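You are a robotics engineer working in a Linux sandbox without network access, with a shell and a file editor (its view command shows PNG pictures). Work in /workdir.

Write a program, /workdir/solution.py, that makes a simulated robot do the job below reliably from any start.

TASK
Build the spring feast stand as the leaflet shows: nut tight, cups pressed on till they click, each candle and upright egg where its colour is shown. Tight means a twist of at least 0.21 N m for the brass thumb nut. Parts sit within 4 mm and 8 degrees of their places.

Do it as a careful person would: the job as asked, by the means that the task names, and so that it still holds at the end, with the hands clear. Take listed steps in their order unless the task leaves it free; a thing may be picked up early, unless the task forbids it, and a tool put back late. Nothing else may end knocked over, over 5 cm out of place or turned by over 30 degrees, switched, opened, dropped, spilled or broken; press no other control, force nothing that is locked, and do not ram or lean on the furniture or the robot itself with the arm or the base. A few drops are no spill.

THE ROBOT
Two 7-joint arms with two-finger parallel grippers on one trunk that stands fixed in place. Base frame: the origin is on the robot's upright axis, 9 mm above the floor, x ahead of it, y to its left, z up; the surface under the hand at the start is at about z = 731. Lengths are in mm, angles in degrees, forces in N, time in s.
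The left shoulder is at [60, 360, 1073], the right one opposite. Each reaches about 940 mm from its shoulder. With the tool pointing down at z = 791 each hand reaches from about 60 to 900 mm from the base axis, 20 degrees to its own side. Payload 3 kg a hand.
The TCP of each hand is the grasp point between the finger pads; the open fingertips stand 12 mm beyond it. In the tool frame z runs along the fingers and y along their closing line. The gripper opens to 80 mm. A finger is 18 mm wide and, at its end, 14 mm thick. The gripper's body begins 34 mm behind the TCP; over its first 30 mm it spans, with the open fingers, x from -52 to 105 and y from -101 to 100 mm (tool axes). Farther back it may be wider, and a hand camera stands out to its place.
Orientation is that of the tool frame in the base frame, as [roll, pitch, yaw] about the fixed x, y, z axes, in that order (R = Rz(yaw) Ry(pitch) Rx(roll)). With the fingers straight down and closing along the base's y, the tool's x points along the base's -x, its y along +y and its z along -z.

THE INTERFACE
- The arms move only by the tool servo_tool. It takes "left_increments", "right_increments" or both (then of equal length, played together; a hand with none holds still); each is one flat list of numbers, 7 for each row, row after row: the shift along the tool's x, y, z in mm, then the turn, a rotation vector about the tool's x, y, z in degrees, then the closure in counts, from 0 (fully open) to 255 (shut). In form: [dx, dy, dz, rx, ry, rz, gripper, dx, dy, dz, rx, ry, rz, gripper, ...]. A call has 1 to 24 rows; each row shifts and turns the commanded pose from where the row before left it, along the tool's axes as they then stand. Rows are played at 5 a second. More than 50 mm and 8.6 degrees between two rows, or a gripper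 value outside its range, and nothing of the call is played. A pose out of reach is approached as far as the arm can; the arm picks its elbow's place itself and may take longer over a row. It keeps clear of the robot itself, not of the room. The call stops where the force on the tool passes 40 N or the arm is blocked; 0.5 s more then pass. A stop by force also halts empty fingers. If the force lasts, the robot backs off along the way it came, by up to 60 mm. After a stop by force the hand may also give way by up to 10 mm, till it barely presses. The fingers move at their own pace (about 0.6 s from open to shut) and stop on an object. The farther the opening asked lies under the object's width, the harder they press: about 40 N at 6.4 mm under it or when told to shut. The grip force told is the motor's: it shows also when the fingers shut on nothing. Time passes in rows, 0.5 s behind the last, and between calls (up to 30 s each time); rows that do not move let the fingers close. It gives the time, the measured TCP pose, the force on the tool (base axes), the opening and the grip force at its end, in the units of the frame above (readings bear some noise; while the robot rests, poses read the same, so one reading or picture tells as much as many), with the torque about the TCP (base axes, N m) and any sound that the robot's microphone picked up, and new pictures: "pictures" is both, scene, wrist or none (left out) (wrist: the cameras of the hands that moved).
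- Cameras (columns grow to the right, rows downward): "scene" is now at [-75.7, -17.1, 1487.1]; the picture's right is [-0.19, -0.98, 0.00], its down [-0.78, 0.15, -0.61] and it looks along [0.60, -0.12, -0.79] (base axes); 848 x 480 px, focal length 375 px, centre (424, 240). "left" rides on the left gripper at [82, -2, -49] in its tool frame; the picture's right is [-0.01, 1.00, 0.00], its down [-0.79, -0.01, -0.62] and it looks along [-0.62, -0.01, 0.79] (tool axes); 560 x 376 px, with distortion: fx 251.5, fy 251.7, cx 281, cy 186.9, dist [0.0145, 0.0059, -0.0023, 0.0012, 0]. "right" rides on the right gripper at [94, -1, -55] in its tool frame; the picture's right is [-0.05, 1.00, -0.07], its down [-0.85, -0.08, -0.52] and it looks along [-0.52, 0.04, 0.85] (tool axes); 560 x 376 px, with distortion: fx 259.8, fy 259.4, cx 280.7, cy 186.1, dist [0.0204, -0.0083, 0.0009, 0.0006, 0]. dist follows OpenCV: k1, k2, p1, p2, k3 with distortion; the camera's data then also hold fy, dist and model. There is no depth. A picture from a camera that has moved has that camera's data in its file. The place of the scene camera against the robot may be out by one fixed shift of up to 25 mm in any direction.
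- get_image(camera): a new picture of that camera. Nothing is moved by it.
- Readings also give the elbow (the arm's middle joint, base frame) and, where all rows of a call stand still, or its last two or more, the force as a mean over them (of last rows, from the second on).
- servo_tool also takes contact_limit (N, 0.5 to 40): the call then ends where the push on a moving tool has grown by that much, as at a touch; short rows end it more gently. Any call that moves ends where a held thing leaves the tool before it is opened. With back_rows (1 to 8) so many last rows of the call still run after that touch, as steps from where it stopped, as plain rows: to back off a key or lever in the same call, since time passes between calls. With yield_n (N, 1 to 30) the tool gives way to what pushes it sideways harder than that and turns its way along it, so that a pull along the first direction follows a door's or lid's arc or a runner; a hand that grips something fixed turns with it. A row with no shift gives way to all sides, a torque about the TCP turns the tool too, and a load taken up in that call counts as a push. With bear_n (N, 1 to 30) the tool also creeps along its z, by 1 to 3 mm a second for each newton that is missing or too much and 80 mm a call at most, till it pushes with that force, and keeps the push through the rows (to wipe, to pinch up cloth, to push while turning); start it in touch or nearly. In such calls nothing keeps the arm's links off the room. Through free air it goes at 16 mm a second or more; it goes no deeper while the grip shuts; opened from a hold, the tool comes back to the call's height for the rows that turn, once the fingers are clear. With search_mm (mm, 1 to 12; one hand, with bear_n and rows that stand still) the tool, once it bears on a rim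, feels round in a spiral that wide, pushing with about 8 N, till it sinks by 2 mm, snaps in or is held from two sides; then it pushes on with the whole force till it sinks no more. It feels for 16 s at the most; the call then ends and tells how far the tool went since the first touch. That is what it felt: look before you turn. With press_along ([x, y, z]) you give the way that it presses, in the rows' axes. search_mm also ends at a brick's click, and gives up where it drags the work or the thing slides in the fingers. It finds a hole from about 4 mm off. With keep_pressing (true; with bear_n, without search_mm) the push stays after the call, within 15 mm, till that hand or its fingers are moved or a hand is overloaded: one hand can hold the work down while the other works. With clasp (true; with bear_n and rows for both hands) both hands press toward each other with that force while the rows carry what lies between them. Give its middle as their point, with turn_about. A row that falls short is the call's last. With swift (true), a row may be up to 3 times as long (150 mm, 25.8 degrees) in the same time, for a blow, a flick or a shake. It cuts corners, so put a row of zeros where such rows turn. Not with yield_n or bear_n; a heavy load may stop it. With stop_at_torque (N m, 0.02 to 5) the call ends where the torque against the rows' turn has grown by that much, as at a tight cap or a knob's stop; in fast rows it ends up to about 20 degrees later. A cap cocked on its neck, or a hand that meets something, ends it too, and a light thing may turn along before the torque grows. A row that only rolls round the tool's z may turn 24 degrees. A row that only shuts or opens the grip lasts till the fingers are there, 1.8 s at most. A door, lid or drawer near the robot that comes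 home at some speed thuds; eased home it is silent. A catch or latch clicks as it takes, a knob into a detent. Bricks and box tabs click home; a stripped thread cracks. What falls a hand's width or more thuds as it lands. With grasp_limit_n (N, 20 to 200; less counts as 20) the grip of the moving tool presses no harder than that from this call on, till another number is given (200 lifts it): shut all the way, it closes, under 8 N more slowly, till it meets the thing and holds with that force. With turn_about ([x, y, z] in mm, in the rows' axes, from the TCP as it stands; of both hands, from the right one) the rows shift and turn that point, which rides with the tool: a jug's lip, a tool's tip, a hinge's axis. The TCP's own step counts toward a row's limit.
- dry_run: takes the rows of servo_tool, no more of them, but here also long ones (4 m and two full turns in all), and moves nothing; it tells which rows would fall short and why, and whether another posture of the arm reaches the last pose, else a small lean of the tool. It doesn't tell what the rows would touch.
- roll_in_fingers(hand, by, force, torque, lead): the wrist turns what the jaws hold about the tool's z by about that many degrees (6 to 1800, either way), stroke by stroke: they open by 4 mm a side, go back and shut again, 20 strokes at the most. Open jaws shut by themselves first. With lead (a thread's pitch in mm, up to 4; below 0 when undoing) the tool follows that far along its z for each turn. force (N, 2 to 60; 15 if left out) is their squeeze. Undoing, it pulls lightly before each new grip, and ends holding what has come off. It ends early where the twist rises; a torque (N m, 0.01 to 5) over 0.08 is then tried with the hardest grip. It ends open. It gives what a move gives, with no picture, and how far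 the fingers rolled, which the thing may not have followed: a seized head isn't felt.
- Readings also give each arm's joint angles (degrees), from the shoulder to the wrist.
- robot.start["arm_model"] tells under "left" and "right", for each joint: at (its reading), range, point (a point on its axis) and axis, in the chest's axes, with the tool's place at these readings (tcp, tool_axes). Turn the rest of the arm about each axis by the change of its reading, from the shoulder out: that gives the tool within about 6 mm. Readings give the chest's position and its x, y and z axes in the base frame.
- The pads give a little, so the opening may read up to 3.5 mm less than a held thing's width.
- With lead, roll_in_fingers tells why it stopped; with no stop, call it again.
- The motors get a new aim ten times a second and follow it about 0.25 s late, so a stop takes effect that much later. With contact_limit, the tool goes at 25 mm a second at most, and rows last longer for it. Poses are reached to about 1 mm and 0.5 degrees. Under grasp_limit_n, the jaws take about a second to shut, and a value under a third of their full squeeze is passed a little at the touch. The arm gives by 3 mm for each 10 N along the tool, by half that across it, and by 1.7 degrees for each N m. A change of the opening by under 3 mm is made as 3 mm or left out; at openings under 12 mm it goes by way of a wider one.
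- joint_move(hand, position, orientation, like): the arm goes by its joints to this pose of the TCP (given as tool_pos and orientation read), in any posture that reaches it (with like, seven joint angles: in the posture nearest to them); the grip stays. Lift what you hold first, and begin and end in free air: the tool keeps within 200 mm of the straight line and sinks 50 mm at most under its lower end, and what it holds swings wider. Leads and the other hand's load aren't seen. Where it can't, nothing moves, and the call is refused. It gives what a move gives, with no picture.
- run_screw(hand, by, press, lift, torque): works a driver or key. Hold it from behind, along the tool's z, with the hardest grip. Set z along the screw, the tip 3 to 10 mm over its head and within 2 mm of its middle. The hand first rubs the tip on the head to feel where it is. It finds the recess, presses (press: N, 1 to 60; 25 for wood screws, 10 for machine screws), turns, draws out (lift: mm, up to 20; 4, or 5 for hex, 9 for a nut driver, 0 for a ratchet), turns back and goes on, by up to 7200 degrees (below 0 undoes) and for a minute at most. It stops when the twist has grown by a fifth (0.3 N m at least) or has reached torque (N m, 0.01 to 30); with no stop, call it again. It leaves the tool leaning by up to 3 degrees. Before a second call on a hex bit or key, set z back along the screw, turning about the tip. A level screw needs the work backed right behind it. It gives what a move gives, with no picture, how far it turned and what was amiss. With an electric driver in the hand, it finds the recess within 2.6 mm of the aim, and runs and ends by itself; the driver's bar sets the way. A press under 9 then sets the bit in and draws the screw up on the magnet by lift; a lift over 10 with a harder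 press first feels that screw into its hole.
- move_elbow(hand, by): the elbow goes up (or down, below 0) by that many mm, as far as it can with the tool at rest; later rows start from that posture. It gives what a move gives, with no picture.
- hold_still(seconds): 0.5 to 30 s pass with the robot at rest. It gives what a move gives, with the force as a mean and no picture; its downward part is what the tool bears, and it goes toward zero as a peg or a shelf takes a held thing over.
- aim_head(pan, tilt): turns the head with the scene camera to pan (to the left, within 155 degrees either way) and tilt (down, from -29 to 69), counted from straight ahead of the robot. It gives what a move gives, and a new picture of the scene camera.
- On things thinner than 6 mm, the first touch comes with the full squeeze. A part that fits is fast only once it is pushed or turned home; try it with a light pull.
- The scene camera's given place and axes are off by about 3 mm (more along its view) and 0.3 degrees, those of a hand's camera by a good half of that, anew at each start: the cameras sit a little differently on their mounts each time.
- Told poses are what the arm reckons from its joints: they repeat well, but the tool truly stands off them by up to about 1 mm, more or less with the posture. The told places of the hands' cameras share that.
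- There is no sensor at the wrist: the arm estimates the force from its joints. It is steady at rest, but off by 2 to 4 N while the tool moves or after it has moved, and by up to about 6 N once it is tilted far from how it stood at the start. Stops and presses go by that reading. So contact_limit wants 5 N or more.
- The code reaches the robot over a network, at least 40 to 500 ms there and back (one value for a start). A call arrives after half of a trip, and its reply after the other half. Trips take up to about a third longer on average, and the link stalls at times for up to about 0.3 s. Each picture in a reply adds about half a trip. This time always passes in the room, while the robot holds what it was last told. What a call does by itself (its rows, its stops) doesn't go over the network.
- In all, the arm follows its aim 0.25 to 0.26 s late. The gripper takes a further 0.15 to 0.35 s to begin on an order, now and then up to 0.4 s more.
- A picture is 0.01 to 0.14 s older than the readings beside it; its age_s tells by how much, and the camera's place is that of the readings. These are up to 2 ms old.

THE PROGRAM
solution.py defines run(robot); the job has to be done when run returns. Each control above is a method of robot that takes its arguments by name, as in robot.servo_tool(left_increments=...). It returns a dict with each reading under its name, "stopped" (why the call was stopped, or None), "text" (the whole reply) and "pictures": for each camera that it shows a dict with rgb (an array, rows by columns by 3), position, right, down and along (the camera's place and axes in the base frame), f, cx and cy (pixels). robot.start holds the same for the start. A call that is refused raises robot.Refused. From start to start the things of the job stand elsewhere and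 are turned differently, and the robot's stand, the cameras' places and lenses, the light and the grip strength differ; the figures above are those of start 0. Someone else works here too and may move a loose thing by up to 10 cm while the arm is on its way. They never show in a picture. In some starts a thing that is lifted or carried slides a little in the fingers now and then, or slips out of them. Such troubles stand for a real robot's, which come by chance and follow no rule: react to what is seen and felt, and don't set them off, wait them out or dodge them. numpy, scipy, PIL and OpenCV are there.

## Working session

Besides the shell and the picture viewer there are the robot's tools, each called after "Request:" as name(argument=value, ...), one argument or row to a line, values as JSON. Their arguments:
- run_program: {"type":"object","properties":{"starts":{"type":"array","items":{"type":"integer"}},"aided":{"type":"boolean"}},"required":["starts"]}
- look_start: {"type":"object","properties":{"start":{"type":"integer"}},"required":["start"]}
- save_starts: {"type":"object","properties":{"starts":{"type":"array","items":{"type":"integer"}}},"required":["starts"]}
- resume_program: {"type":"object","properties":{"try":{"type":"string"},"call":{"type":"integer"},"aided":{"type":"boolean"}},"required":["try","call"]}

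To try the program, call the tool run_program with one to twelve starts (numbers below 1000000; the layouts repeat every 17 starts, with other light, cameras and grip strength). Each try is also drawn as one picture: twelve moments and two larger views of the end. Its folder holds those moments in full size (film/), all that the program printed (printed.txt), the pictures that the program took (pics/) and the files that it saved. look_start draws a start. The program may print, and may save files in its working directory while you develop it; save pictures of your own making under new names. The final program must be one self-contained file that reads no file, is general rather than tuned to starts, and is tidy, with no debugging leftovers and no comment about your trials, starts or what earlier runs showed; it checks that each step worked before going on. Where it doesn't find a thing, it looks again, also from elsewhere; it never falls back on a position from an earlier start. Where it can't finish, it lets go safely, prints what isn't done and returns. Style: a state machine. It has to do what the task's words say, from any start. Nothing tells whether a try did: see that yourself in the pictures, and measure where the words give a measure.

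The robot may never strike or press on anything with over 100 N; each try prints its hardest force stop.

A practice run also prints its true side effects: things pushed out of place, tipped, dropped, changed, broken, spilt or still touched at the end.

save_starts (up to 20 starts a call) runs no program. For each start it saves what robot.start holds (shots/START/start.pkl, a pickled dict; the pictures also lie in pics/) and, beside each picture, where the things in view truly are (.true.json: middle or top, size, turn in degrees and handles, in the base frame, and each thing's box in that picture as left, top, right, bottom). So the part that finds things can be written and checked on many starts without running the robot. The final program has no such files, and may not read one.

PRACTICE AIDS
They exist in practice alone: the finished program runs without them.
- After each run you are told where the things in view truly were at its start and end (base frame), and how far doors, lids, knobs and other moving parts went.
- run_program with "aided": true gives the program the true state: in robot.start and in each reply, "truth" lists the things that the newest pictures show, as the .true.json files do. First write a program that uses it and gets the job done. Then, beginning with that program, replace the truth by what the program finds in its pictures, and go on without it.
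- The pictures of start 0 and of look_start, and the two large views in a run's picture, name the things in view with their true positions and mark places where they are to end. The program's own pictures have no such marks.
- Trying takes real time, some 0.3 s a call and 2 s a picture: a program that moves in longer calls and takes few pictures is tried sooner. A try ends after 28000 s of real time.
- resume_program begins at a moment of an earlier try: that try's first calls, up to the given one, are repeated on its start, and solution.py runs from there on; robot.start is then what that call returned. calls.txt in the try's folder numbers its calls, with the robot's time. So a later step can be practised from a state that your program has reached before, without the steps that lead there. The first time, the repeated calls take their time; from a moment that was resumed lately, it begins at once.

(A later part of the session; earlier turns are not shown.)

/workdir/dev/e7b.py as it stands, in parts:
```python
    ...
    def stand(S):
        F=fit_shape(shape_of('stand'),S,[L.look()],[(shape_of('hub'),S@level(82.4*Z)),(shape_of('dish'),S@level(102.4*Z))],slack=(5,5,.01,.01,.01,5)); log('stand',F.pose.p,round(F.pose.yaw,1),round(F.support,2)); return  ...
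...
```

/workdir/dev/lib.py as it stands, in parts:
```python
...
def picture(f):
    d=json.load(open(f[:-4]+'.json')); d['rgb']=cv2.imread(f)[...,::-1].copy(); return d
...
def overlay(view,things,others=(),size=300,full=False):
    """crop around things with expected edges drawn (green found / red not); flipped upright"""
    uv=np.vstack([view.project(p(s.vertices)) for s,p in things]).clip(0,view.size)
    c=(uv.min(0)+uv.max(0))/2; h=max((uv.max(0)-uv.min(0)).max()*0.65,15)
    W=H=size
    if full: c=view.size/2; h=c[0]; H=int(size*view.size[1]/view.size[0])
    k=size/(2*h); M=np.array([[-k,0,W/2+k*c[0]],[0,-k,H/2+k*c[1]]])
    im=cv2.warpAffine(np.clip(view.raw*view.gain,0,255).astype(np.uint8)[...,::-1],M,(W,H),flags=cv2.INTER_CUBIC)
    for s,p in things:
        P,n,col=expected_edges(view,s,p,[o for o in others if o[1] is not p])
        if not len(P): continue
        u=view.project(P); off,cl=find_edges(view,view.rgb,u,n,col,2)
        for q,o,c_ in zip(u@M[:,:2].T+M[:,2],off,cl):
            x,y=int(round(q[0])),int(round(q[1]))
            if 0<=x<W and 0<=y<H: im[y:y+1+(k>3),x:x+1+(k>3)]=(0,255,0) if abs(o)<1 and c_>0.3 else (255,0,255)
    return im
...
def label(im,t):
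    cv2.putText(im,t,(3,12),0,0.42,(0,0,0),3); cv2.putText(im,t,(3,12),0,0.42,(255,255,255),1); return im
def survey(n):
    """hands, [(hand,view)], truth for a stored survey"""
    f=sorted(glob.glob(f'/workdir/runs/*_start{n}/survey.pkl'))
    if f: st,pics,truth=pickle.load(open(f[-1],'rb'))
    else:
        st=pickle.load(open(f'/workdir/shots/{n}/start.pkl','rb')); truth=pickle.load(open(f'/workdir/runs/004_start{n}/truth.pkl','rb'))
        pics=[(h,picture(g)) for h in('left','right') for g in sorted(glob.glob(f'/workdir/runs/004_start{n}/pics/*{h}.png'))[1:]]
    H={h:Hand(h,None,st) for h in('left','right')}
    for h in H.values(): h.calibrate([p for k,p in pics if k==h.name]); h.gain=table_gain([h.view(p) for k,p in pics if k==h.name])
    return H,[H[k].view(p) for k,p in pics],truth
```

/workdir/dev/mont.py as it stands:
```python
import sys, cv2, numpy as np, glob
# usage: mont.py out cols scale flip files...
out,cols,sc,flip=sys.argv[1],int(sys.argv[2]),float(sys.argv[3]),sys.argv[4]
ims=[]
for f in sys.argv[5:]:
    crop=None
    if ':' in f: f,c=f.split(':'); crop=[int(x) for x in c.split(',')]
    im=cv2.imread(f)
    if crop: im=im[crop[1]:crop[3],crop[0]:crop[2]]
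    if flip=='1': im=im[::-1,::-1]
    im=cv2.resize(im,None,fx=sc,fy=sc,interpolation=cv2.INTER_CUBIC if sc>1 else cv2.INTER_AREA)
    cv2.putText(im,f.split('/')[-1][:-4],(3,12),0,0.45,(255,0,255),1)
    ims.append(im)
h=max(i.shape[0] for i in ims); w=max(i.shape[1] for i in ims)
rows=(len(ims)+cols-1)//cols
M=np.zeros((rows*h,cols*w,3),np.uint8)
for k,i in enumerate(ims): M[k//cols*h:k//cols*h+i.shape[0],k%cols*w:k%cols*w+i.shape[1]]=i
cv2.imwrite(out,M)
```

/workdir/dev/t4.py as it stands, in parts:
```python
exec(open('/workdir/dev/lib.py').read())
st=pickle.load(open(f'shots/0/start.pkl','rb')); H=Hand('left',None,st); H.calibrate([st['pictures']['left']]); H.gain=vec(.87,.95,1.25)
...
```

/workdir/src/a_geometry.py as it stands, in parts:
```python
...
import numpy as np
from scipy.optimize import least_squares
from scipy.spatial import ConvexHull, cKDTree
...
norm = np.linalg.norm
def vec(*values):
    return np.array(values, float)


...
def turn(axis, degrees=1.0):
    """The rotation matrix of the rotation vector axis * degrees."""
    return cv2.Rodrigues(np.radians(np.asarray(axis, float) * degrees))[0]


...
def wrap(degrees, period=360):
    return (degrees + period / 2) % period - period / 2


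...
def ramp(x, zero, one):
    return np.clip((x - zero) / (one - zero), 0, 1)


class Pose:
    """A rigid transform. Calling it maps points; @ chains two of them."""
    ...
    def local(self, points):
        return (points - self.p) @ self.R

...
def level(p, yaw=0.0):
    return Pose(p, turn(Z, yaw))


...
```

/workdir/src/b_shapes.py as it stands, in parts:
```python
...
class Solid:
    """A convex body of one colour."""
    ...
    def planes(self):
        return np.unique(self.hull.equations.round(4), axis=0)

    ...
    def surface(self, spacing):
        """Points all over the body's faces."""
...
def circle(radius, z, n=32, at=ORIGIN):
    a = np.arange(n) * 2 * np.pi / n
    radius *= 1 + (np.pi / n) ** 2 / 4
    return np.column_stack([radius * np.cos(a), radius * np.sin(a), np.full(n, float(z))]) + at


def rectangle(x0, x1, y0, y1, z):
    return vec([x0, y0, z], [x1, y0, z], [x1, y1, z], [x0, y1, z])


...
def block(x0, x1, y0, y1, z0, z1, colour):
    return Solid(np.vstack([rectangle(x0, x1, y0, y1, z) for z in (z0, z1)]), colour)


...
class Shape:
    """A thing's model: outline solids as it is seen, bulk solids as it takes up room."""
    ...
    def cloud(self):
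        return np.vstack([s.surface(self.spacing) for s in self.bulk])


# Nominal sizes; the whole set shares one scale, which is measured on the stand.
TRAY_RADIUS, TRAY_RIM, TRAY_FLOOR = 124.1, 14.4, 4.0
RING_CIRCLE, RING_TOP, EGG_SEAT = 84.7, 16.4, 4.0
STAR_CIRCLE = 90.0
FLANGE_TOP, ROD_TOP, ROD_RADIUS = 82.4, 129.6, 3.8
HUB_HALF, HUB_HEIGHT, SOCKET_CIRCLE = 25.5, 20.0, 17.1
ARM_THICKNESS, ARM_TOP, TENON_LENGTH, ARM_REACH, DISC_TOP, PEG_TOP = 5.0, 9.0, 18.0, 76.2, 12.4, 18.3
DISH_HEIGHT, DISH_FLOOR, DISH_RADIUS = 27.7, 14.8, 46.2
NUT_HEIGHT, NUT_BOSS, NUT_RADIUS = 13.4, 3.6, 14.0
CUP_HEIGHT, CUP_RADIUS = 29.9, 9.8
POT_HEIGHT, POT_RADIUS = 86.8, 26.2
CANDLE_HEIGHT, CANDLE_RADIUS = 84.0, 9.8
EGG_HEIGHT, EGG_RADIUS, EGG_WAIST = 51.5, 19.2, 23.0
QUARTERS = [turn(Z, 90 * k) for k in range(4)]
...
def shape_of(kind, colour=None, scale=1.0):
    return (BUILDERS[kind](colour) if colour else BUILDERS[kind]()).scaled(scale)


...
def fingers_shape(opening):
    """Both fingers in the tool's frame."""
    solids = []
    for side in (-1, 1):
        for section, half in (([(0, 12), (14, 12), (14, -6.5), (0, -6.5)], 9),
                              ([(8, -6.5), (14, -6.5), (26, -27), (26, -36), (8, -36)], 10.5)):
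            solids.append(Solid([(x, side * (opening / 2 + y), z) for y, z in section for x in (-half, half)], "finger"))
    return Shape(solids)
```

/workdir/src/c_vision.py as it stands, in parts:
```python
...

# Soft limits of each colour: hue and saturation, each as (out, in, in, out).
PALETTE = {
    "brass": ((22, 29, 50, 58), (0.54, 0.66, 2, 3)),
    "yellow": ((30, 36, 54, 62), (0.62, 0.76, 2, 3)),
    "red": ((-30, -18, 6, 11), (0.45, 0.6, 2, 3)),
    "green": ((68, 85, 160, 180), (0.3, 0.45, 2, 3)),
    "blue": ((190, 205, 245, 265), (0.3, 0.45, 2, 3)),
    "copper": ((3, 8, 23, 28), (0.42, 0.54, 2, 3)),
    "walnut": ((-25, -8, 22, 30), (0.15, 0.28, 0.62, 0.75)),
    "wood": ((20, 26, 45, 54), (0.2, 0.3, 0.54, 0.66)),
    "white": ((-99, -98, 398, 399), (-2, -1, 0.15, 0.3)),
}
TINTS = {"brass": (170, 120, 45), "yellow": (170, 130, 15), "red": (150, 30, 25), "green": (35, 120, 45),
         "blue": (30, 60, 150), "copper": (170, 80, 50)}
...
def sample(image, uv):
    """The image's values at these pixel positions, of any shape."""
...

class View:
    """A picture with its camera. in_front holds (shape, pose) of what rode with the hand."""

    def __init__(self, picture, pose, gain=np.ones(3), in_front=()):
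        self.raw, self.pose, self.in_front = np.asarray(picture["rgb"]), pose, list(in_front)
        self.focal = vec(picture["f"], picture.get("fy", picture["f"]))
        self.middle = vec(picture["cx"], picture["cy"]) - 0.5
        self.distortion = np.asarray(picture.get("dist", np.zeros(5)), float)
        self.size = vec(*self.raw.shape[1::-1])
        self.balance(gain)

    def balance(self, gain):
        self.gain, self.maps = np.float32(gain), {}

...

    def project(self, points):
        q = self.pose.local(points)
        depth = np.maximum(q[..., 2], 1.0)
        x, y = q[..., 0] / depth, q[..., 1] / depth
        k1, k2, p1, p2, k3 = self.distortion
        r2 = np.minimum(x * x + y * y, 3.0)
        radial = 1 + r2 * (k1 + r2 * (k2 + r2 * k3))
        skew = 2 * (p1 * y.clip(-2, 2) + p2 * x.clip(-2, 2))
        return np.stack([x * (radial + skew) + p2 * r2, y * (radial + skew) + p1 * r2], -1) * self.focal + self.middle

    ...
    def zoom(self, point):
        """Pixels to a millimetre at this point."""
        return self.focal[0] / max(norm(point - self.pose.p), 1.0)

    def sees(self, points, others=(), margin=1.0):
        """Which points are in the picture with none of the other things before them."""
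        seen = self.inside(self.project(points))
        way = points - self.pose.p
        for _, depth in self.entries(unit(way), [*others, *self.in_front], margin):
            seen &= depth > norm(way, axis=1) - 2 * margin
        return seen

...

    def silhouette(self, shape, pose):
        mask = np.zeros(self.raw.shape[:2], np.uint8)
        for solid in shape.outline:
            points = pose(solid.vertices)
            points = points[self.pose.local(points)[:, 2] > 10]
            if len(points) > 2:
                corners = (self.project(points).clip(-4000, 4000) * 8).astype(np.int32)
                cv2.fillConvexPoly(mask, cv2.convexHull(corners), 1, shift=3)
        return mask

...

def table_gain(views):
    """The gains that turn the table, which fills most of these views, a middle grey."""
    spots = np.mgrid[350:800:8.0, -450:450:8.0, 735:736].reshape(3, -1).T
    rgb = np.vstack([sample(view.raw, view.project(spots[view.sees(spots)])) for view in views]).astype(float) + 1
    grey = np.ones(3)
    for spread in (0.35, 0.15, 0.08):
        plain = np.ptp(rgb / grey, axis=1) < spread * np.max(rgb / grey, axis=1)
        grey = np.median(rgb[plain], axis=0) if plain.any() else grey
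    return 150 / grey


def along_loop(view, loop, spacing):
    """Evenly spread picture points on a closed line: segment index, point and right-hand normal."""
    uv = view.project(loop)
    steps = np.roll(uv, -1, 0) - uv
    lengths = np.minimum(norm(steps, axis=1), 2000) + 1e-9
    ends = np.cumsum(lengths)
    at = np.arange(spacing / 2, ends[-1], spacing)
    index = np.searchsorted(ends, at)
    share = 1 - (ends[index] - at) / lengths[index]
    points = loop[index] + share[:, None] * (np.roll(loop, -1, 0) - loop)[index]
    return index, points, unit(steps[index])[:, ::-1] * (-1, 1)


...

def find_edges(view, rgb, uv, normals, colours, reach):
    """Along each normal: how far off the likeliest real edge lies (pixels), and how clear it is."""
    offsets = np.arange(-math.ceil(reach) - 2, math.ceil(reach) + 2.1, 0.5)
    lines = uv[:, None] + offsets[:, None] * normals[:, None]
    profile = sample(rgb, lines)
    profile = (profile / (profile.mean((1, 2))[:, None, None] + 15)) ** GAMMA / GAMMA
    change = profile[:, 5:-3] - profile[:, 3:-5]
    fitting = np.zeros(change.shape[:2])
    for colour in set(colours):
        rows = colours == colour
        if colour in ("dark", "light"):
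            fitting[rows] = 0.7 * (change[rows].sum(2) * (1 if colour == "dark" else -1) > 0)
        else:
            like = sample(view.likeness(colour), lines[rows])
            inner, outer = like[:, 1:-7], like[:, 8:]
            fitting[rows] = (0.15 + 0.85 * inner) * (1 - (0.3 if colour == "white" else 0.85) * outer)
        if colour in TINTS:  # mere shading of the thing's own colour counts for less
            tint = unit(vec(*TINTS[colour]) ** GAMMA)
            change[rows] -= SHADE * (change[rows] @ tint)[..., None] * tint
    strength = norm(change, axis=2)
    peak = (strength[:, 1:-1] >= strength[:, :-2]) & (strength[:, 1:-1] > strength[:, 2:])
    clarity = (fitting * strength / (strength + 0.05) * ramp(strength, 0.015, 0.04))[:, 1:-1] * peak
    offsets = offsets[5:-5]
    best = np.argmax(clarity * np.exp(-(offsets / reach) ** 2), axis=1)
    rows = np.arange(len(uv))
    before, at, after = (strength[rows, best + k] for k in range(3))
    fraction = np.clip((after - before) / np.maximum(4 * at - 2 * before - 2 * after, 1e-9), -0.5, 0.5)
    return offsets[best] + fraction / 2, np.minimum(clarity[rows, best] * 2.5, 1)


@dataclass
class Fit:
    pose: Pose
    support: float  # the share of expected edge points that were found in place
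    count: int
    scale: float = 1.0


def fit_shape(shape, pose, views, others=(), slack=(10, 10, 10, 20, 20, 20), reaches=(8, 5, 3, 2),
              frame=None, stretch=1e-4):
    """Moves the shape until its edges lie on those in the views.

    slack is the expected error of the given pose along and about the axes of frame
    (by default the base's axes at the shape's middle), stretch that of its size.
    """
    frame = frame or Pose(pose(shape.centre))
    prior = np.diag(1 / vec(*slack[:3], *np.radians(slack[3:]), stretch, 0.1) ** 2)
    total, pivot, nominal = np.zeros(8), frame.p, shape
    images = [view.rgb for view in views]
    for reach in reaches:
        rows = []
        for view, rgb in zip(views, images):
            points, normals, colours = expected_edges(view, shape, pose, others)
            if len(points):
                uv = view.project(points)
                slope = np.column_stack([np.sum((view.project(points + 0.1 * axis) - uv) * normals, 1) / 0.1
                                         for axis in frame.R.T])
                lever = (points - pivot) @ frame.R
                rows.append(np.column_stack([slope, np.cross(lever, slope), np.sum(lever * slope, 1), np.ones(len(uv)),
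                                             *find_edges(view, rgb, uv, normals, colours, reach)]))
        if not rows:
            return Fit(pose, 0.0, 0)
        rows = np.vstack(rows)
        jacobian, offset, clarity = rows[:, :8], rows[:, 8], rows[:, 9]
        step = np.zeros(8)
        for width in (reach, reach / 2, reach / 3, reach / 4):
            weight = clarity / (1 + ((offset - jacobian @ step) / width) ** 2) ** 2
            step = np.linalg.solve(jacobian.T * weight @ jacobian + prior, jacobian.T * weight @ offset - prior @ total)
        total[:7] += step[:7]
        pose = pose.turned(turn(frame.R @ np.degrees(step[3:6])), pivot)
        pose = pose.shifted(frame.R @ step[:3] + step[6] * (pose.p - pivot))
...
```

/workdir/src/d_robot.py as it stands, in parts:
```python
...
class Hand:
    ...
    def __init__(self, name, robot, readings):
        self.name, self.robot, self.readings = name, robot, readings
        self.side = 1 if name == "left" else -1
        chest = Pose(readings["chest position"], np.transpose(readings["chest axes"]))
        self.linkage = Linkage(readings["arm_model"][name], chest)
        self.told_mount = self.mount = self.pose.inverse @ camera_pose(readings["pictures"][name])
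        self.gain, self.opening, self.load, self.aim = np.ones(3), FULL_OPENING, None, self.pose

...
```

View /workdir/v/a.png

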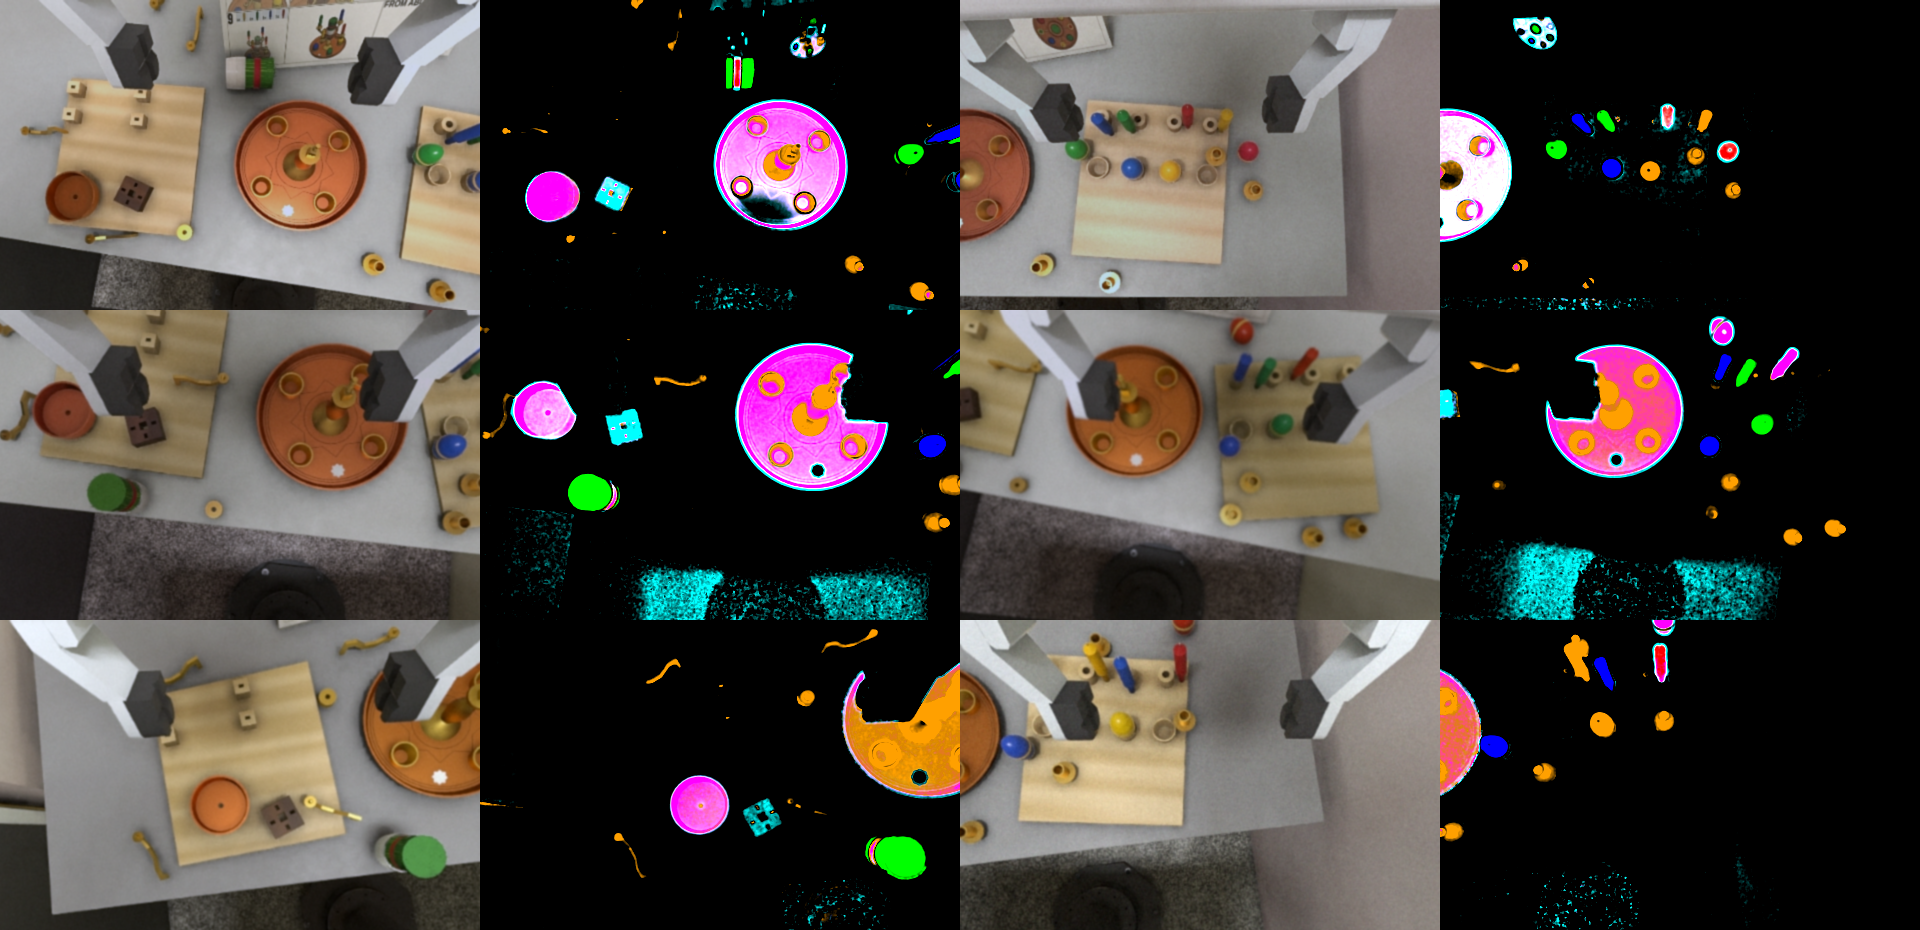

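```bash
cd /workdir && python3 - <<'E'
s=open('/workdir/src/c_vision.py').read()
a=s.index('# Soft limits'); b=s.index('TINTS')
s=s[:a]+'''# Soft limits of each colour: hue and saturation, each as (out, in, in, out).
PALETTE = {
    "brass": ((24, 30, 58, 68), (0.3, 0.42, 2, 3)),
    "yellow": ((29, 35, 56, 66), (0.62, 0.78, 2, 3)),
    "red": ((-30, -18, 11, 16), (0.45, 0.6, 2, 3)),
    "green": ((68, 85, 160, 180), (0.28, 0.42, 2, 3)),
    "blue": ((190, 205, 245, 265), (0.3, 0.45, 2, 3)),
    "copper": ((5, 11, 27, 32), (0.4, 0.52, 2, 3)),
    "walnut": ((-25, -8, 24, 32), (0.08, 0.18, 0.5, 0.62)),
    "white": ((-99, -98, 398, 399), (-2, -1, 0.18, 0.33)),
}
COPPER_HUE = 21.0
'''+s[b:]
a=s.index('class View:'); b=s.index('    def project(')
s=s[:a]+'''@dataclass
class Tone:
    """A camera's colour correction: channel gains, and the hue in which it shows the tray."""
    gain: tuple = (1.0, 1.0, 1.0)
    copper_hue: float = COPPER_HUE


class View:
    """A picture with its camera. in_front holds (shape, pose) of what rode with the hand."""

    def __init__(self, picture, pose, tone=Tone(), in_front=()):
        self.raw, self.pose, self.tone, self.in_front = np.asarray(picture["rgb"]), pose, tone, list(in_front)
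        self.focal = vec(picture["f"], picture.get("fy", picture["f"]))
        self.middle = vec(picture["cx"], picture["cy"]) - 0.5
        self.distortion = np.asarray(picture.get("dist", np.zeros(5)), float)
        self.size = vec(*self.raw.shape[1::-1])
        self.rgb = cv2.GaussianBlur(self.raw * np.float32(tone.gain), (0, 0), 0.7)
        self.maps = {}

    @cached_property
    def hsv(self):
        hue, saturation, value = cv2.split(cv2.cvtColor(self.rgb, cv2.COLOR_RGB2HSV))
        hue = np.interp(hue, (0, self.tone.copper_hue, 45, 300, 300.1, 360), (0, COPPER_HUE, 45, 300, -60, 0))
        return np.float32(hue), saturation, value

    def likeness(self, colour):
        """For each pixel, from 0 to 1, how well it matches the colour."""
        if colour not in self.maps:
            hue, saturation, value = self.hsv
            match = ramp(value, 10, 22) * (ramp(value, 145, 120) if colour == "walnut" else 1)
            if colour == "brass":  # it has the hue of the boards, and has to stand out from them
                behind = cv2.morphologyEx(cv2.blur(saturation, (3, 3))[::3, ::3], cv2.MORPH_OPEN,
                                          cv2.getStructuringElement(cv2.MORPH_ELLIPSE, (11, 11)))
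                behind = cv2.resize(cv2.dilate(behind, np.ones((5, 5))), saturation.shape[::-1])
                saturation = saturation - 0.5 * np.minimum(behind, 0.42)
            for channel, (a, b, c, d) in zip((hue, saturation), PALETTE[colour]):
                match = match * ramp(channel, a, b) * ramp(channel, d, c)
            self.maps[colour] = np.float32(match)
        return self.maps[colour]

'''+s[b:]
a=s.index('def table_gain('); b=s.index('def along_loop(')
s=s[:a]+'''def measure_tone(views):
    """The correction that turns the table, which fills most of these views, a middle grey."""
    spots = np.mgrid[300:800:6.0, -450:450:6.0, 735:736].reshape(3, -1).T
    rgb = np.vstack([sample(view.rgb, view.project(spots[view.sees(spots)])) for view in views]) + 1
    grey = np.ones(3, np.float32)
    for spread in (0.35, 0.15, 0.08):
        plain = np.ptp(rgb / grey, axis=1) < spread * np.max(rgb / grey, axis=1)
        grey = np.median(rgb[plain], axis=0) if plain.any() else grey
    hue, saturation, _ = cv2.cvtColor(rgb[None] / grey, cv2.COLOR_RGB2HSV)[0].T
    return Tone(150 / grey, np.median([COPPER_HUE, *hue[(saturation > 0.55) & (hue > 8) & (hue < 34)]]))


def consensus(views, colour, points, others=()):
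    """How well each point matches the colour, as a mean over the views that see it."""
    seen = np.array([view.sees(points, others) for view in views])
    match = np.array([sample(view.likeness(colour), view.project(points)) for view in views])
    return (seen * match).sum(0) / np.maximum(seen.sum(0), 1)


'''+s[b:]
s=s.replace('def find_edges(view, rgb, uv,','def find_edges(view, uv,').replace('sample(rgb, lines)','sample(view.rgb, lines)').replace('''    images = [view.rgb for view in views]
''','').replace('for view, rgb in zip(views, images):','for view in views:').replace('find_edges(view, rgb, uv','find_edges(view, uv')
a=s.index('    def silhouette('); b=s.index('def measure_tone')
s=s[:a]+'''    def silhouette(self, things, colours=None):
        """A mask of these things, or of their parts that have one of these colours."""
        mask = np.zeros(self.raw.shape[:2], np.uint8)
        for shape, pose in things:
            for solid in shape.bulk:
                if colours is None or solid.colour in colours:
                    points = pose(solid.vertices)
                    points = points[self.pose.local(points)[:, 2] > 10]
                    if len(points) > 2:
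                        corners = (self.project(points).clip(-4000, 4000) * 8).astype(np.int32)
                        cv2.fillConvexPoly(mask, cv2.convexHull(corners), 1, shift=3)
        return mask

    def blobs(self, colour, skip):
        """Patches of the colour outside the mask, each as an array of its pixels."""
        mask = np.uint8((self.likeness(colour) > 0.5) & (cv2.dilate(skip, np.ones((7, 7))) == 0))
        _, labels, stats, _ = cv2.connectedComponentsWithStats(mask)
        return [np.argwhere(labels[y:y + h, x:x + w] == i)[:, ::-1] + (x, y)
                for i, (x, y, w, h, area) in enumerate(stats) if i and area >= 25]


'''+s[b:]
open('/workdir/src/c_vision.py','w').write(s)
s=open('/workdir/src/d_robot.py').read()
s=s.replace('self.gain, self.opening, self.load, self.aim = np.ones(3),','self.tone, self.opening, self.load, self.aim = Tone(),').replace('self.gain,','self.tone,')
open('/workdir/src/d_robot.py','w').write(s)
s=open('/workdir/src/b_shapes.py').read()
s=s.replace('''    """Both fingers in the tool's frame."""
    solids = []''','''    """The palm and both fingers in the tool's frame."""
    solids = [block(-21, 21, -102, 102, -45, -33, "finger")]''')
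s=s.replace('''        return np.vstack([s.surface(self.spacing) for s in self.bulk])
''','''        return np.vstack([s.surface(self.spacing) for s in self.bulk])

    @cached_property
    def core(self):
        """A few points spread through the coloured parts, a little under their surface."""
        points = np.vstack([s.centre + 0.75 * (s.surface(self.spacing) - s.centre)
                            for s in self.outline if s.colour != "white"])
        return points[np.random.default_rng(0).permutation(len(points))[:60]]

    @cached_property
    def colours(self):
        return sorted({s.colour for s in self.outline} - {"white"})

    def contains(self, points, margin=0.0):
        return np.any([(points @ s.planes[:, :3].T + s.planes[:, 3]).max(-1) < margin for s in self.bulk], axis=0)
''')
open('/workdir/src/b_shapes.py','w').write(s)
s=open('/workdir/dev/lib.py').read()
s=s.replace('h.gain=table_gain','h.tone=measure_tone').replace('gain=np.ones(3)','gain=Tone()').replace('view.gain','np.float32(view.tone.gain)').replace('find_edges(view,view.rgb,','find_edges(view,').replace('o[1] is not p','tuple(o)[1] is not p')
open('/workdir/dev/lib.py','w').write(s)
E
cat > src/e_scene.py <<'E'
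# ---------------------------------------------------------------- the room


@dataclass(eq=False)
class Thing:
    kind: str
    colour: str
    shape: Shape
    pose: Pose
    quality: float = 1.0

    def __iter__(self):
        return iter((self.shape, self.pose))

    def __str__(self):
        return f"{self.colour} {self.kind}" if self.colour else self.kind

    @property
    def centre(self):
        return self.pose(self.shape.centre)


def find_stand(views):
    """The fit of the stand, turned as its white star tells."""
    grid = np.mgrid[150:950:6.0, -550:550:6.0, 745:746]
    spots = grid.reshape(3, -1).T
    copper = np.float32(consensus(views, "copper", spots)).reshape(grid.shape[1:3])
    disc = np.float32(cv2.getStructuringElement(cv2.MORPH_ELLIPSE, (41, 41)))
    fit = Fit(Pose(spots[cv2.filter2D(copper, -1, disc).argmax()] - 8 * Z), 0.0, 0)
    yaws = np.arange(0, 360, 2.0)
    for reaches in ((16, 10, 6), (8, 5, 3, 2, 2)):
        ring = fit.pose.p + fit.scale * circle(STAR_CIRCLE, TRAY_FLOOR, len(yaws)) * (-1, -1, 1)
        white = consensus(views, "white", ring)
        yaw = yaws[np.argmax(sum(np.roll(white, k) for k in range(-3, 4)))]
        fit = fit_shape(shape_of("stand"), level(fit.pose.p, yaw), views, (), (20, 20, 20, 0.01, 0.01, 5), reaches,
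                        stretch=0.05)
    return fit


def find_table(views, stand):
    """A frame along the table's edges, and where they lie in it: the low and the high x and y."""
    cell = 4.0
    grid = np.mgrid[-450:800:cell, -900:900:cell, 0:1]
    spots = grid.reshape(3, -1).T
    slope, count = np.zeros((len(spots), 2)), np.zeros((len(spots), 1))
    for view in views:
        seen = view.sees(stand.p + spots)[:, None]
        grey = np.log(sample(view.rgb, view.project(stand.p + spots)).mean(1) + 10).reshape(grid.shape[1:3])
        slope += seen * np.reshape(np.gradient(grey), (2, -1)).T.clip(-0.04, 0.04)
        count += seen
    slope /= np.maximum(count, 1)

    def edges(yaw):
        R = turn(Z, yaw)[:2, :2]
        places, rises = spots[:, :2] @ R, slope @ R
        for axis, first, last in ((0, -320, -130), (1, -850, -500), (0, 450, 750), (1, 500, 850)):
            along = np.abs(places[:, 1 - axis] - 150 * axis) < (600, 320)[axis]
            strip = along & (places[:, axis] > first) & (places[:, axis] < last)
            bins = ((places[strip, axis] - first) / cell).astype(int)
            step = np.convolve(np.bincount(bins, -np.sign(last) * rises[strip, axis]), np.ones(3), "same")
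            yield step.max(), first + cell * (step.argmax() + 0.5)

    best = max(np.arange(-15, 15.1, 0.5), key=lambda yaw: sum(strength for strength, _ in edges(yaw)))
    return level(stand.p, best), np.reshape([place for _, place in edges(best)], (2, 2))


LEAFLET_LEAN, LEAFLET_LENGTH, PLAN_RADIUS = 27.0, 320.0, 42.0


def find_leaflet(views, stand):
    """The leaflet's view from above: its frame has x to the page's right and y up the page."""
    cell = 3.0
    grid = np.mgrid[-390:390:cell, 6:270:cell, 0:1]
    spots = grid.reshape(3, -1).T
    coarse = grid[:, ::4, ::4].reshape(3, -1).T
    inks = []
    for view in views:  # print is coloured or dark, and finer than anything else up there
        grey = np.log(view.rgb[..., 2] + 10)
        detail = (cv2.GaussianBlur(grey, (0, 0), 9) - cv2.GaussianBlur(grey, (0, 0), 2)).clip(-0.3, 0.3)
        detail[cv2.dilate(view.silhouette([stand, *view.in_front]), np.ones((25, 25))) > 0] = 0
        inks.append(np.pad(detail[1:-1, 1:-1], 1))

    def page(yaw, distance, lean=LEAFLET_LEAN):
        return level(stand.pose.p, yaw) @ Pose(distance * X, turn(Z, -90) @ turn(X, 90 - lean))

    def disagreement(plane):
        ink = np.array([sample(image, view.project(page(*plane)(coarse))) for view, image in zip(views, inks)])
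        return np.sum(ink ** 2) - np.sum(ink.sum(0) ** 2)

    guess = vec(*min(itertools.product(range(-32, 33, 4), range(160, 380, 8)), key=disagreement), LEAFLET_LEAN)
    sheet = page(*minimize(disagreement, guess, method="Nelder-Mead", tol=0.05,
                           options={"initial_simplex": guess + 3 * np.eye(4, 3)}).x)
    colour = np.float32(1 - consensus(views, "white", sheet(spots), [stand])).reshape(grid.shape[1:3])
    colour *= np.any([view.sees(sheet(spots)) for view in views], axis=0).reshape(colour.shape)
    radius = cell * norm(np.mgrid[-20:21, -20:21], axis=0)
    inner, outer = radius < PLAN_RADIUS - 3, np.abs(radius - PLAN_RADIUS - 9) < 5
    match = cv2.filter2D(colour, -1, inner / inner.sum() - outer / outer.sum(), borderType=cv2.BORDER_CONSTANT)
    return sheet @ Pose(spots[match.argmax()]), match.max()
E
sed -i 's/from scipy.optimize import least_squares/from scipy.optimize import least_squares, minimize/' src/a_geometry.py
cat > dev/t5.py <<'E'
exec(open('/workdir/dev/lib.py').read())
ims=[]
for n in (0,1,2,3,4,5,6,7,8,11,13,16):
    H,V,T=survey(n); t0=time.time(); f=find_stand(V); t1=time.time(); tb,ext=find_table(V,f.pose); t2=time.time()
    S=Thing('stand',None,shape_of('stand',None,f.scale),f.pose); pl,m=find_leaflet(V,S); t3=time.time()
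    t=[t for t in T if 'stand' in t['name']][0]
    print(n,f.pose.p-[*t['centre'][:2],t['foot_top_z'][0]],'%.1f %.3f %.3f %.2f'%(wrap(f.pose.yaw-t['yaw']-90),f.scale,t['size'][0]/253,f.support),'| %.1f'%tb.yaw,ext.ravel().round(),'|',tb.local(pl.p).round(),'%.0f %.1f %.2f'%(pl.yaw+90,90-pl.tilt,m),'t %.1f %.1f %.1f'%(t1-t0,t2-t1,t3-t2))
    g=np.mgrid[290:-70:-1.2,-400:130:1.2]; P=pl(np.stack([g[1],g[0],0*g[0]],-1).reshape(-1,3))
    w=np.array([v.sees(P)*v.zoom(pl.p)**6 for v in V])[...,None]; c=np.array([sample(v.rgb,v.project(P)) for v in V])
    im=((w*c).sum(0)/(w.sum(0)+1e-9)).reshape(g.shape[1:]+(3,)).clip(0,255).astype(np.uint8)[...,::-1].copy()
    cv2.circle(im,(333,242),35,(255,0,255)); ims.append(label(im,str(n)))
sheet(ims,4)
E
python3 dev/t5.py | cut -c1-900
```

```text
0 [ 0.4  -0.54  2.72] 0.2 0.990 1.000 0.69 | -5.0 [-218. -688.  568.  666.] | [ 277. -113.   39.] -3 29.1 0.73 t 0.6 0.8 1.3
1 [ 0.34 -0.02  0.5 ] 0.3 0.954 0.957 0.80 | -3.5 [-214. -688.  580.  666.] | [ 254. -166.   39.] 9 28.9 0.76 t 0.5 0.5 1.0
2 [ 0.06 -0.02  1.14] -0.3 0.998 0.996 0.80 | -4.5 [-222. -664.  568.  694.] | [239. -98.  40.] 2 27.8 0.79 t 0.6 0.7 1.3
3 [-0.38 -0.27  0.86] -0.3 0.982 0.984 0.83 | -4.0 [-178. -672.  612.  686.] | [231. -86.  39.] -16 28.9 0.75 t 0.6 0.6 1.4
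4 [-0.76  0.84  1.13] 0.1 0.985 0.988 0.87 | 0.5 [-238. -692.  544.  666.] | [ 188. -135.   39.] -4 29.0 0.76 t 0.6 0.6 1.5
5 [-0.61 -1.93  2.44] -0.4 1.007 1.012 0.77 | -6.5 [-218. -660.  572.  690.] | [253. -87.  40.] -2 28.5 0.78 t 0.6 0.6 1.4
6 [-0.27  1.08  0.53] 0.4 0.939 0.941 0.79 | 3.5 [-218. -656.  572.  702.] | [237. -44.  40.] -12 27.6 0.77 t 0.6 0.6 1.4
7 [-0.17 -0.91  2.85] -0.0 0.964 0.968 0.69 | 1.5 [-190. -668.  596.  686.] | [ 271. -126.   39.] -2 28.8 0.75 t 0.6 0.7 1.2
8 [ 0.19 -0.32  2.32] 0.1 1.000 1.004 0.64 | -2.0 [-226. -684.  556.  666.] | [204. -94.  42.] -22 28.5 0.77 t 0.5 0.6 1.4
11 [0.23 0.22 0.01] 0.1 1.015 1.016 0.80 | 6.0 [-230. -668.  564.  690.] | [262. -98.  40.] 11 27.8 0.77 t 0.5 0.5 1.1
13 [-0.3   0.66  2.36] 0.4 1.011 1.020 0.82 | -5.0 [-238. -664.  556.  686.] | [ 222. -112.   40.] -3 28.5 0.74 t 0.5 0.5 1.0
16 [ 0.03 -1.08 -0.49] -0.0 0.958 0.960 0.79 | -5.0 [-194. -660.  600.  698.] | [345. 168. 170.] -27 23.9 0.57 t 0.5 0.5 1.0
```

View /workdir/v/a.png

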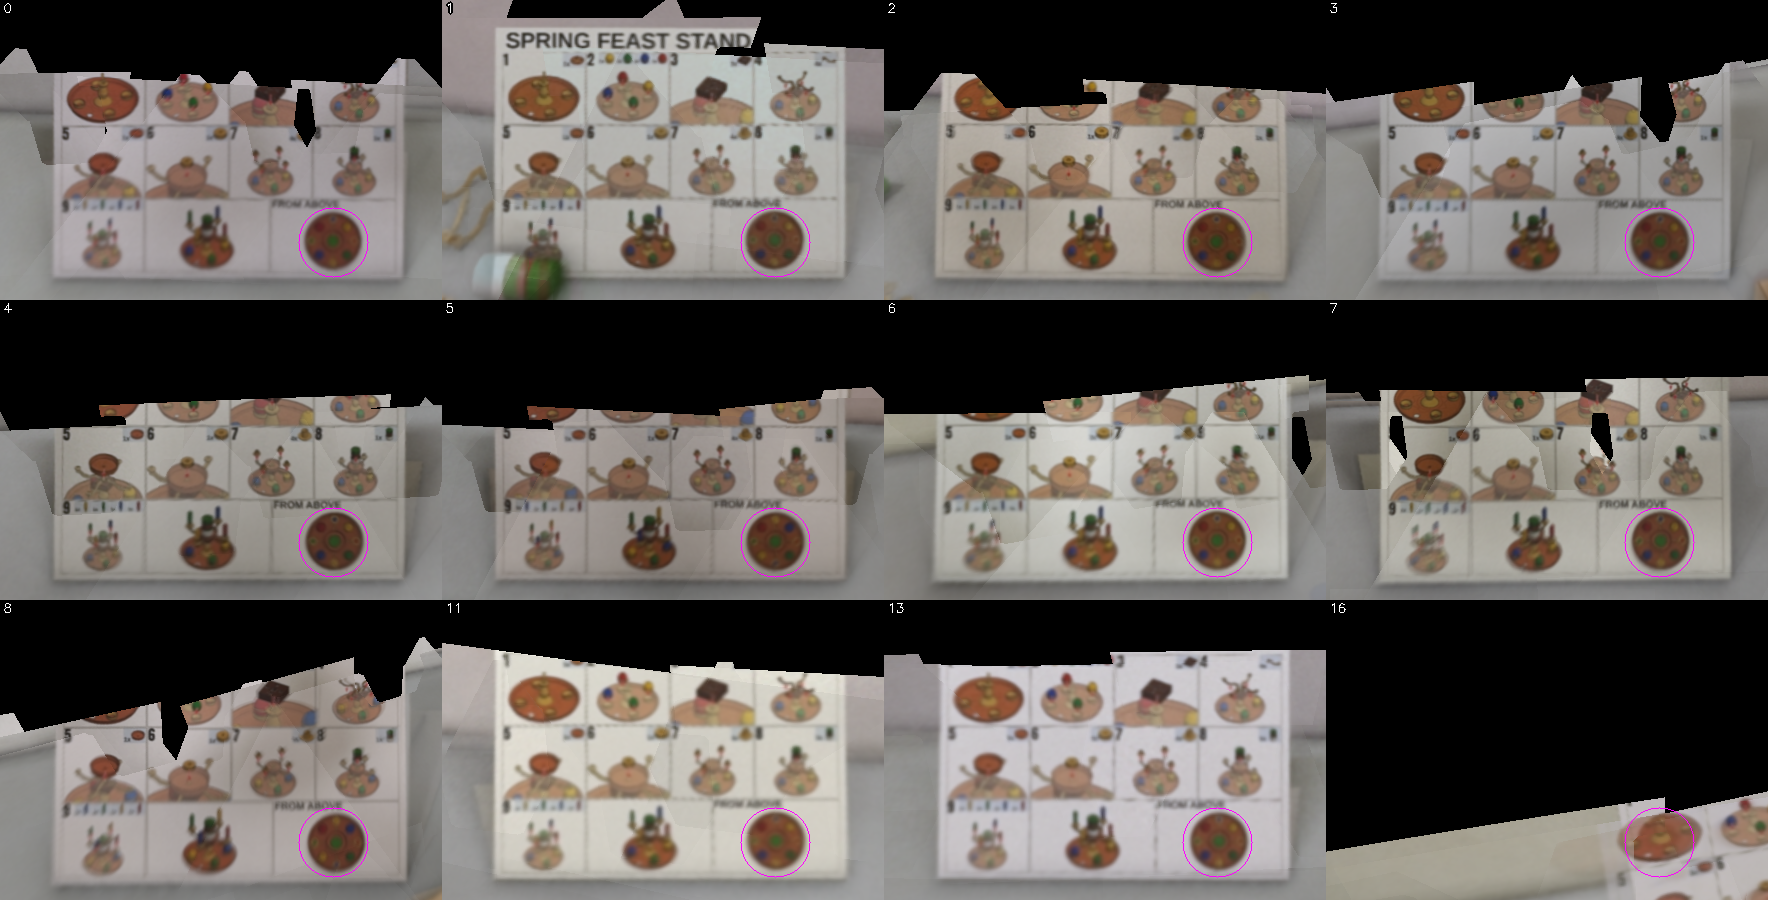

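```bash
cd /workdir && python3 - <<'E'
s=open('/workdir/src/e_scene.py').read()
a=s.index('LEAFLET_LEAN,')
s=s[:a]+'''PAGE_LEAN, PLAN_RADIUS, PLAN_UP_PAGE = 28.5, 34.0, 46.0


def leaflet_shape():
    """The sheet and its prop, in the frame of the picture that shows the stand from above."""
    page = rectangle(-340, 88, -PLAN_UP_PAGE, 258, 1)
    back = vec(0, math.sin(math.radians(PAGE_LEAN)), -math.cos(math.radians(PAGE_LEAN)))
    return Shape([Solid(np.vstack([page, page[:2] + 230 * back]), "white")], spacing=10.0)


def find_leaflet(views, stand):
    """The frame of the leaflet's picture from above (y up the page), and how well it matches."""
    cell = 3.0
    grid = np.mgrid[-360:360:cell, 0:220:cell, 0:1]
    spots = grid.reshape(3, -1).T
    coarse = grid[:, ::4, 8::4].reshape(3, -1).T
    inks = []
    for view in views:  # the print is the only fine pattern above the table
        grey = np.log(view.rgb[..., 2] + 10)
        detail = (cv2.GaussianBlur(grey, (0, 0), 9) - cv2.GaussianBlur(grey, (0, 0), 2)).clip(-0.15, 0.15)
        detail[cv2.dilate(view.silhouette([stand, *view.in_front]), np.ones((21, 21))) > 0] = 0
        inks.append(np.pad(detail[1:-1, 1:-1], 1))

    def page(yaw, distance):
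        return level(stand.pose.p, yaw) @ Pose(distance * X, turn(Z, -90) @ turn(X, 90 - PAGE_LEAN))

    def disagreement(plane):
        ink = np.array([sample(image, view.project(page(*plane)(coarse))) for view, image in zip(views, inks)])
        return np.sum(ink ** 2) - np.sum(ink.sum(0) ** 2)

    guess = vec(*min(itertools.product(range(-33, 34, 3), range(130, 350, 7)), key=disagreement))
    sheet = page(*minimize(disagreement, guess, method="Nelder-Mead", tol=0.05,
                           options={"initial_simplex": guess + 2 * np.eye(3, 2)}).x)
    paper = np.float32(consensus(views, "white", sheet(spots), [stand])).reshape(grid.shape[1:3])
    radius = cell * norm(np.mgrid[-15:16, -15:16], axis=0)
    inner, outer = radius < PLAN_RADIUS - 2, np.abs(radius - PLAN_RADIUS - 7) < 4
    match = cv2.filter2D(paper, -1, outer / outer.sum() - inner / inner.sum()).ravel()
    match *= np.abs(spots[:, 1] - PLAN_UP_PAGE) < 12
    best = np.argmax(match + spots[:, 0] / 1500)  # it is the last picture of the bottom row
    return sheet @ Pose(spots[best]), match[best]
'''
open('/workdir/src/e_scene.py','w').write(s)
E
python3 dev/t5.py | cut -d'|' -f3
```

```text
 [ 277. -113.   40.] -2 28.5 0.96 t 0.6 0.9 1.5
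 [ 254. -164.   42.] 10 28.5 0.97 t 0.6 0.5 1.1
 [236. -97.  45.] 0 28.5 0.98 t 0.6 0.7 1.6
 [231. -88.  40.] -15 28.5 0.97 t 0.6 0.7 1.5
 [ 188. -137.   42.] -3 28.5 0.98 t 0.6 0.7 1.7
 [253. -85.  42.] -1 28.5 0.98 t 0.7 0.7 1.6
 [238. -44.  42.] -11 28.5 0.98 t 0.6 0.7 1.6
 [ 273. -128.   42.] -1 28.5 0.97 t 0.6 0.6 1.4
 [202. -98.  45.] -23 28.5 0.98 t 0.6 0.7 1.6
 [262. -99.  42.] 12 28.5 0.98 t 0.6 0.5 1.1
 [ 220. -112.   42.] -2 28.5 0.98 t 0.5 0.5 1.1
 [227.  31.  37.] -29 28.5 0.67 t 0.5 0.5 1.1
```

```bash
cd /workdir && python3 - <<'E'
import cv2
a=cv2.imread('v/a.png')[600:,1326:]; cv2.imwrite('v/b.png',a[::-1,::-1])
E
python3 dev/mont.py v/a.png 3 0.8 1 v/b.png $(ls runs/014_start16/pics/*left.png | tail -2) $(ls runs/014_start16/pics/*right.png | tail -3)
```

```text
(no output)
```

View /workdir/v/a.png

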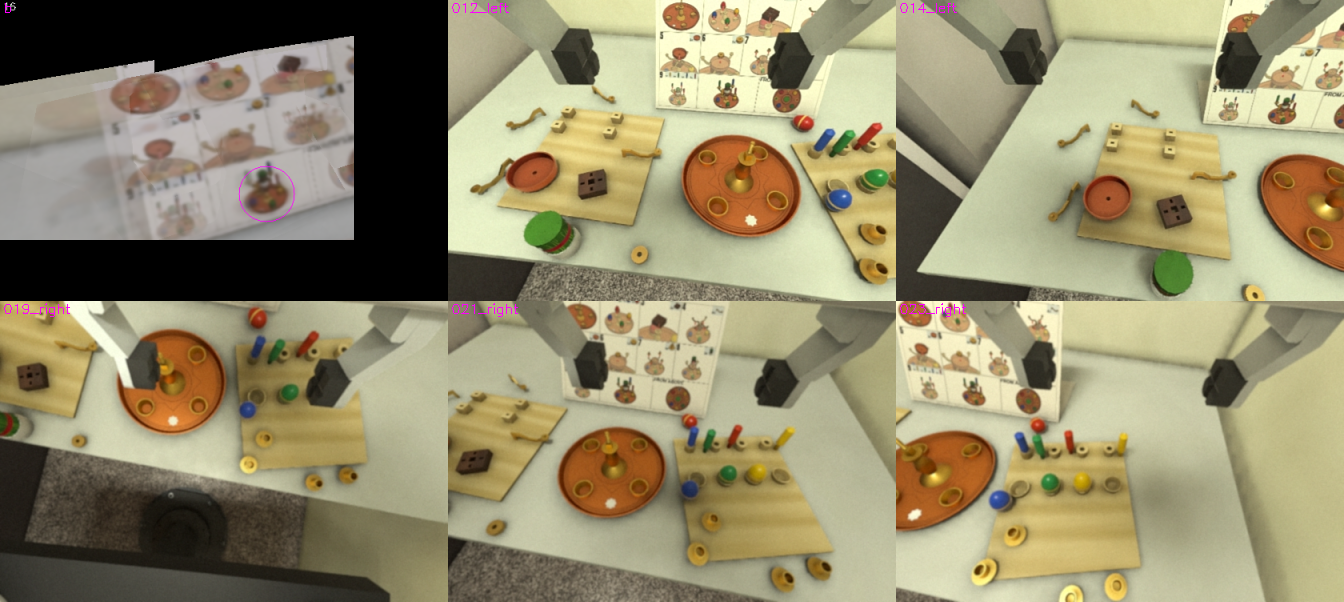

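```bash
cd /workdir && cat > /tmp/q.py <<'E'
exec(open('/workdir/dev/lib.py').read())
exec(open('/workdir/src/e_scene.py').read().replace("    guess = vec(*min(","    print(np.array([[-disagreement((y,d)) for d in range(130,270,7)] for y in range(-33,12,3)]).round().astype(int)); sheet([np.dstack([(128+800*i[::-2,::-2]).astype(np.uint8)]*3) for i in inks],4)\n    guess = vec(*min("))
H,V,T=survey(16); f=find_stand(V); S=Thing('stand',None,shape_of('stand',None,f.scale),f.pose); pl,m=find_leaflet(V,S)
E
python3 /tmp/q.py
```

```text
[[26 28 28 32 34 33 35 34 31 28 25 23 20 18 15 14 12 11 10  8]
 [26 25 27 29 32 36 36 35 33 29 25 20 19 17 16 14 13 12 10  8]
 [25 25 25 29 32 33 36 33 32 29 26 23 20 18 16 14 13 11  9  7]
 [23 24 26 28 30 31 32 32 32 30 28 26 22 20 17 13  9  8  6  5]
 [20 24 25 27 27 30 29 31 33 31 30 27 22 19 15 12  9  6  5  4]
 [18 21 20 22 24 25 28 30 32 32 30 27 23 19 15 12  9  6  5  4]
 [18 18 16 16 18 21 25 28 31 31 31 29 24 19 15 11  8  6  5  4]
 [17 13 11 11 13 17 20 25 29 33 33 31 26 21 16 12  9  6  5  4]
 [14 12 10  9 11 14 16 21 25 31 35 33 28 22 17 12  9  6  4  4]
 [13 12 10 10 10 12 13 17 21 29 34 36 32 25 18 13 10  7  5  4]
 [11 13 10  9  9 10 14 15 20 26 32 36 32 26 19 14 12  8  6  5]
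 [12 12 10  8  9 11 13 17 20 25 31 33 31 27 22 16 12  9  6  5]
 [12 11 10 10 11 12 14 16 21 25 29 31 28 25 22 17 13 10  7  5]
 [13 11 11 11 13 15 16 18 22 25 28 29 27 23 21 17 15 11  7  6]
 [15 12 11 12 13 15 18 21 23 25 27 27 24 22 20 17 14 11  8  7]]Traceback (most recent call last):
  File "/tmp/q.py", line 3, in <module>
    H,V,T=survey(16); f=find_stand(V); S=Thing('stand',None,shape_of('stand',None,f.scale),f.pose); pl,m=find_leaflet(V,S)
                                                                                                         ~~~~~~~~~~~~^^^^^
  File "<string>", line 97, in find_leaflet
UnboundLocalError: cannot access local variable 'sheet' where it is not associated with a value
```

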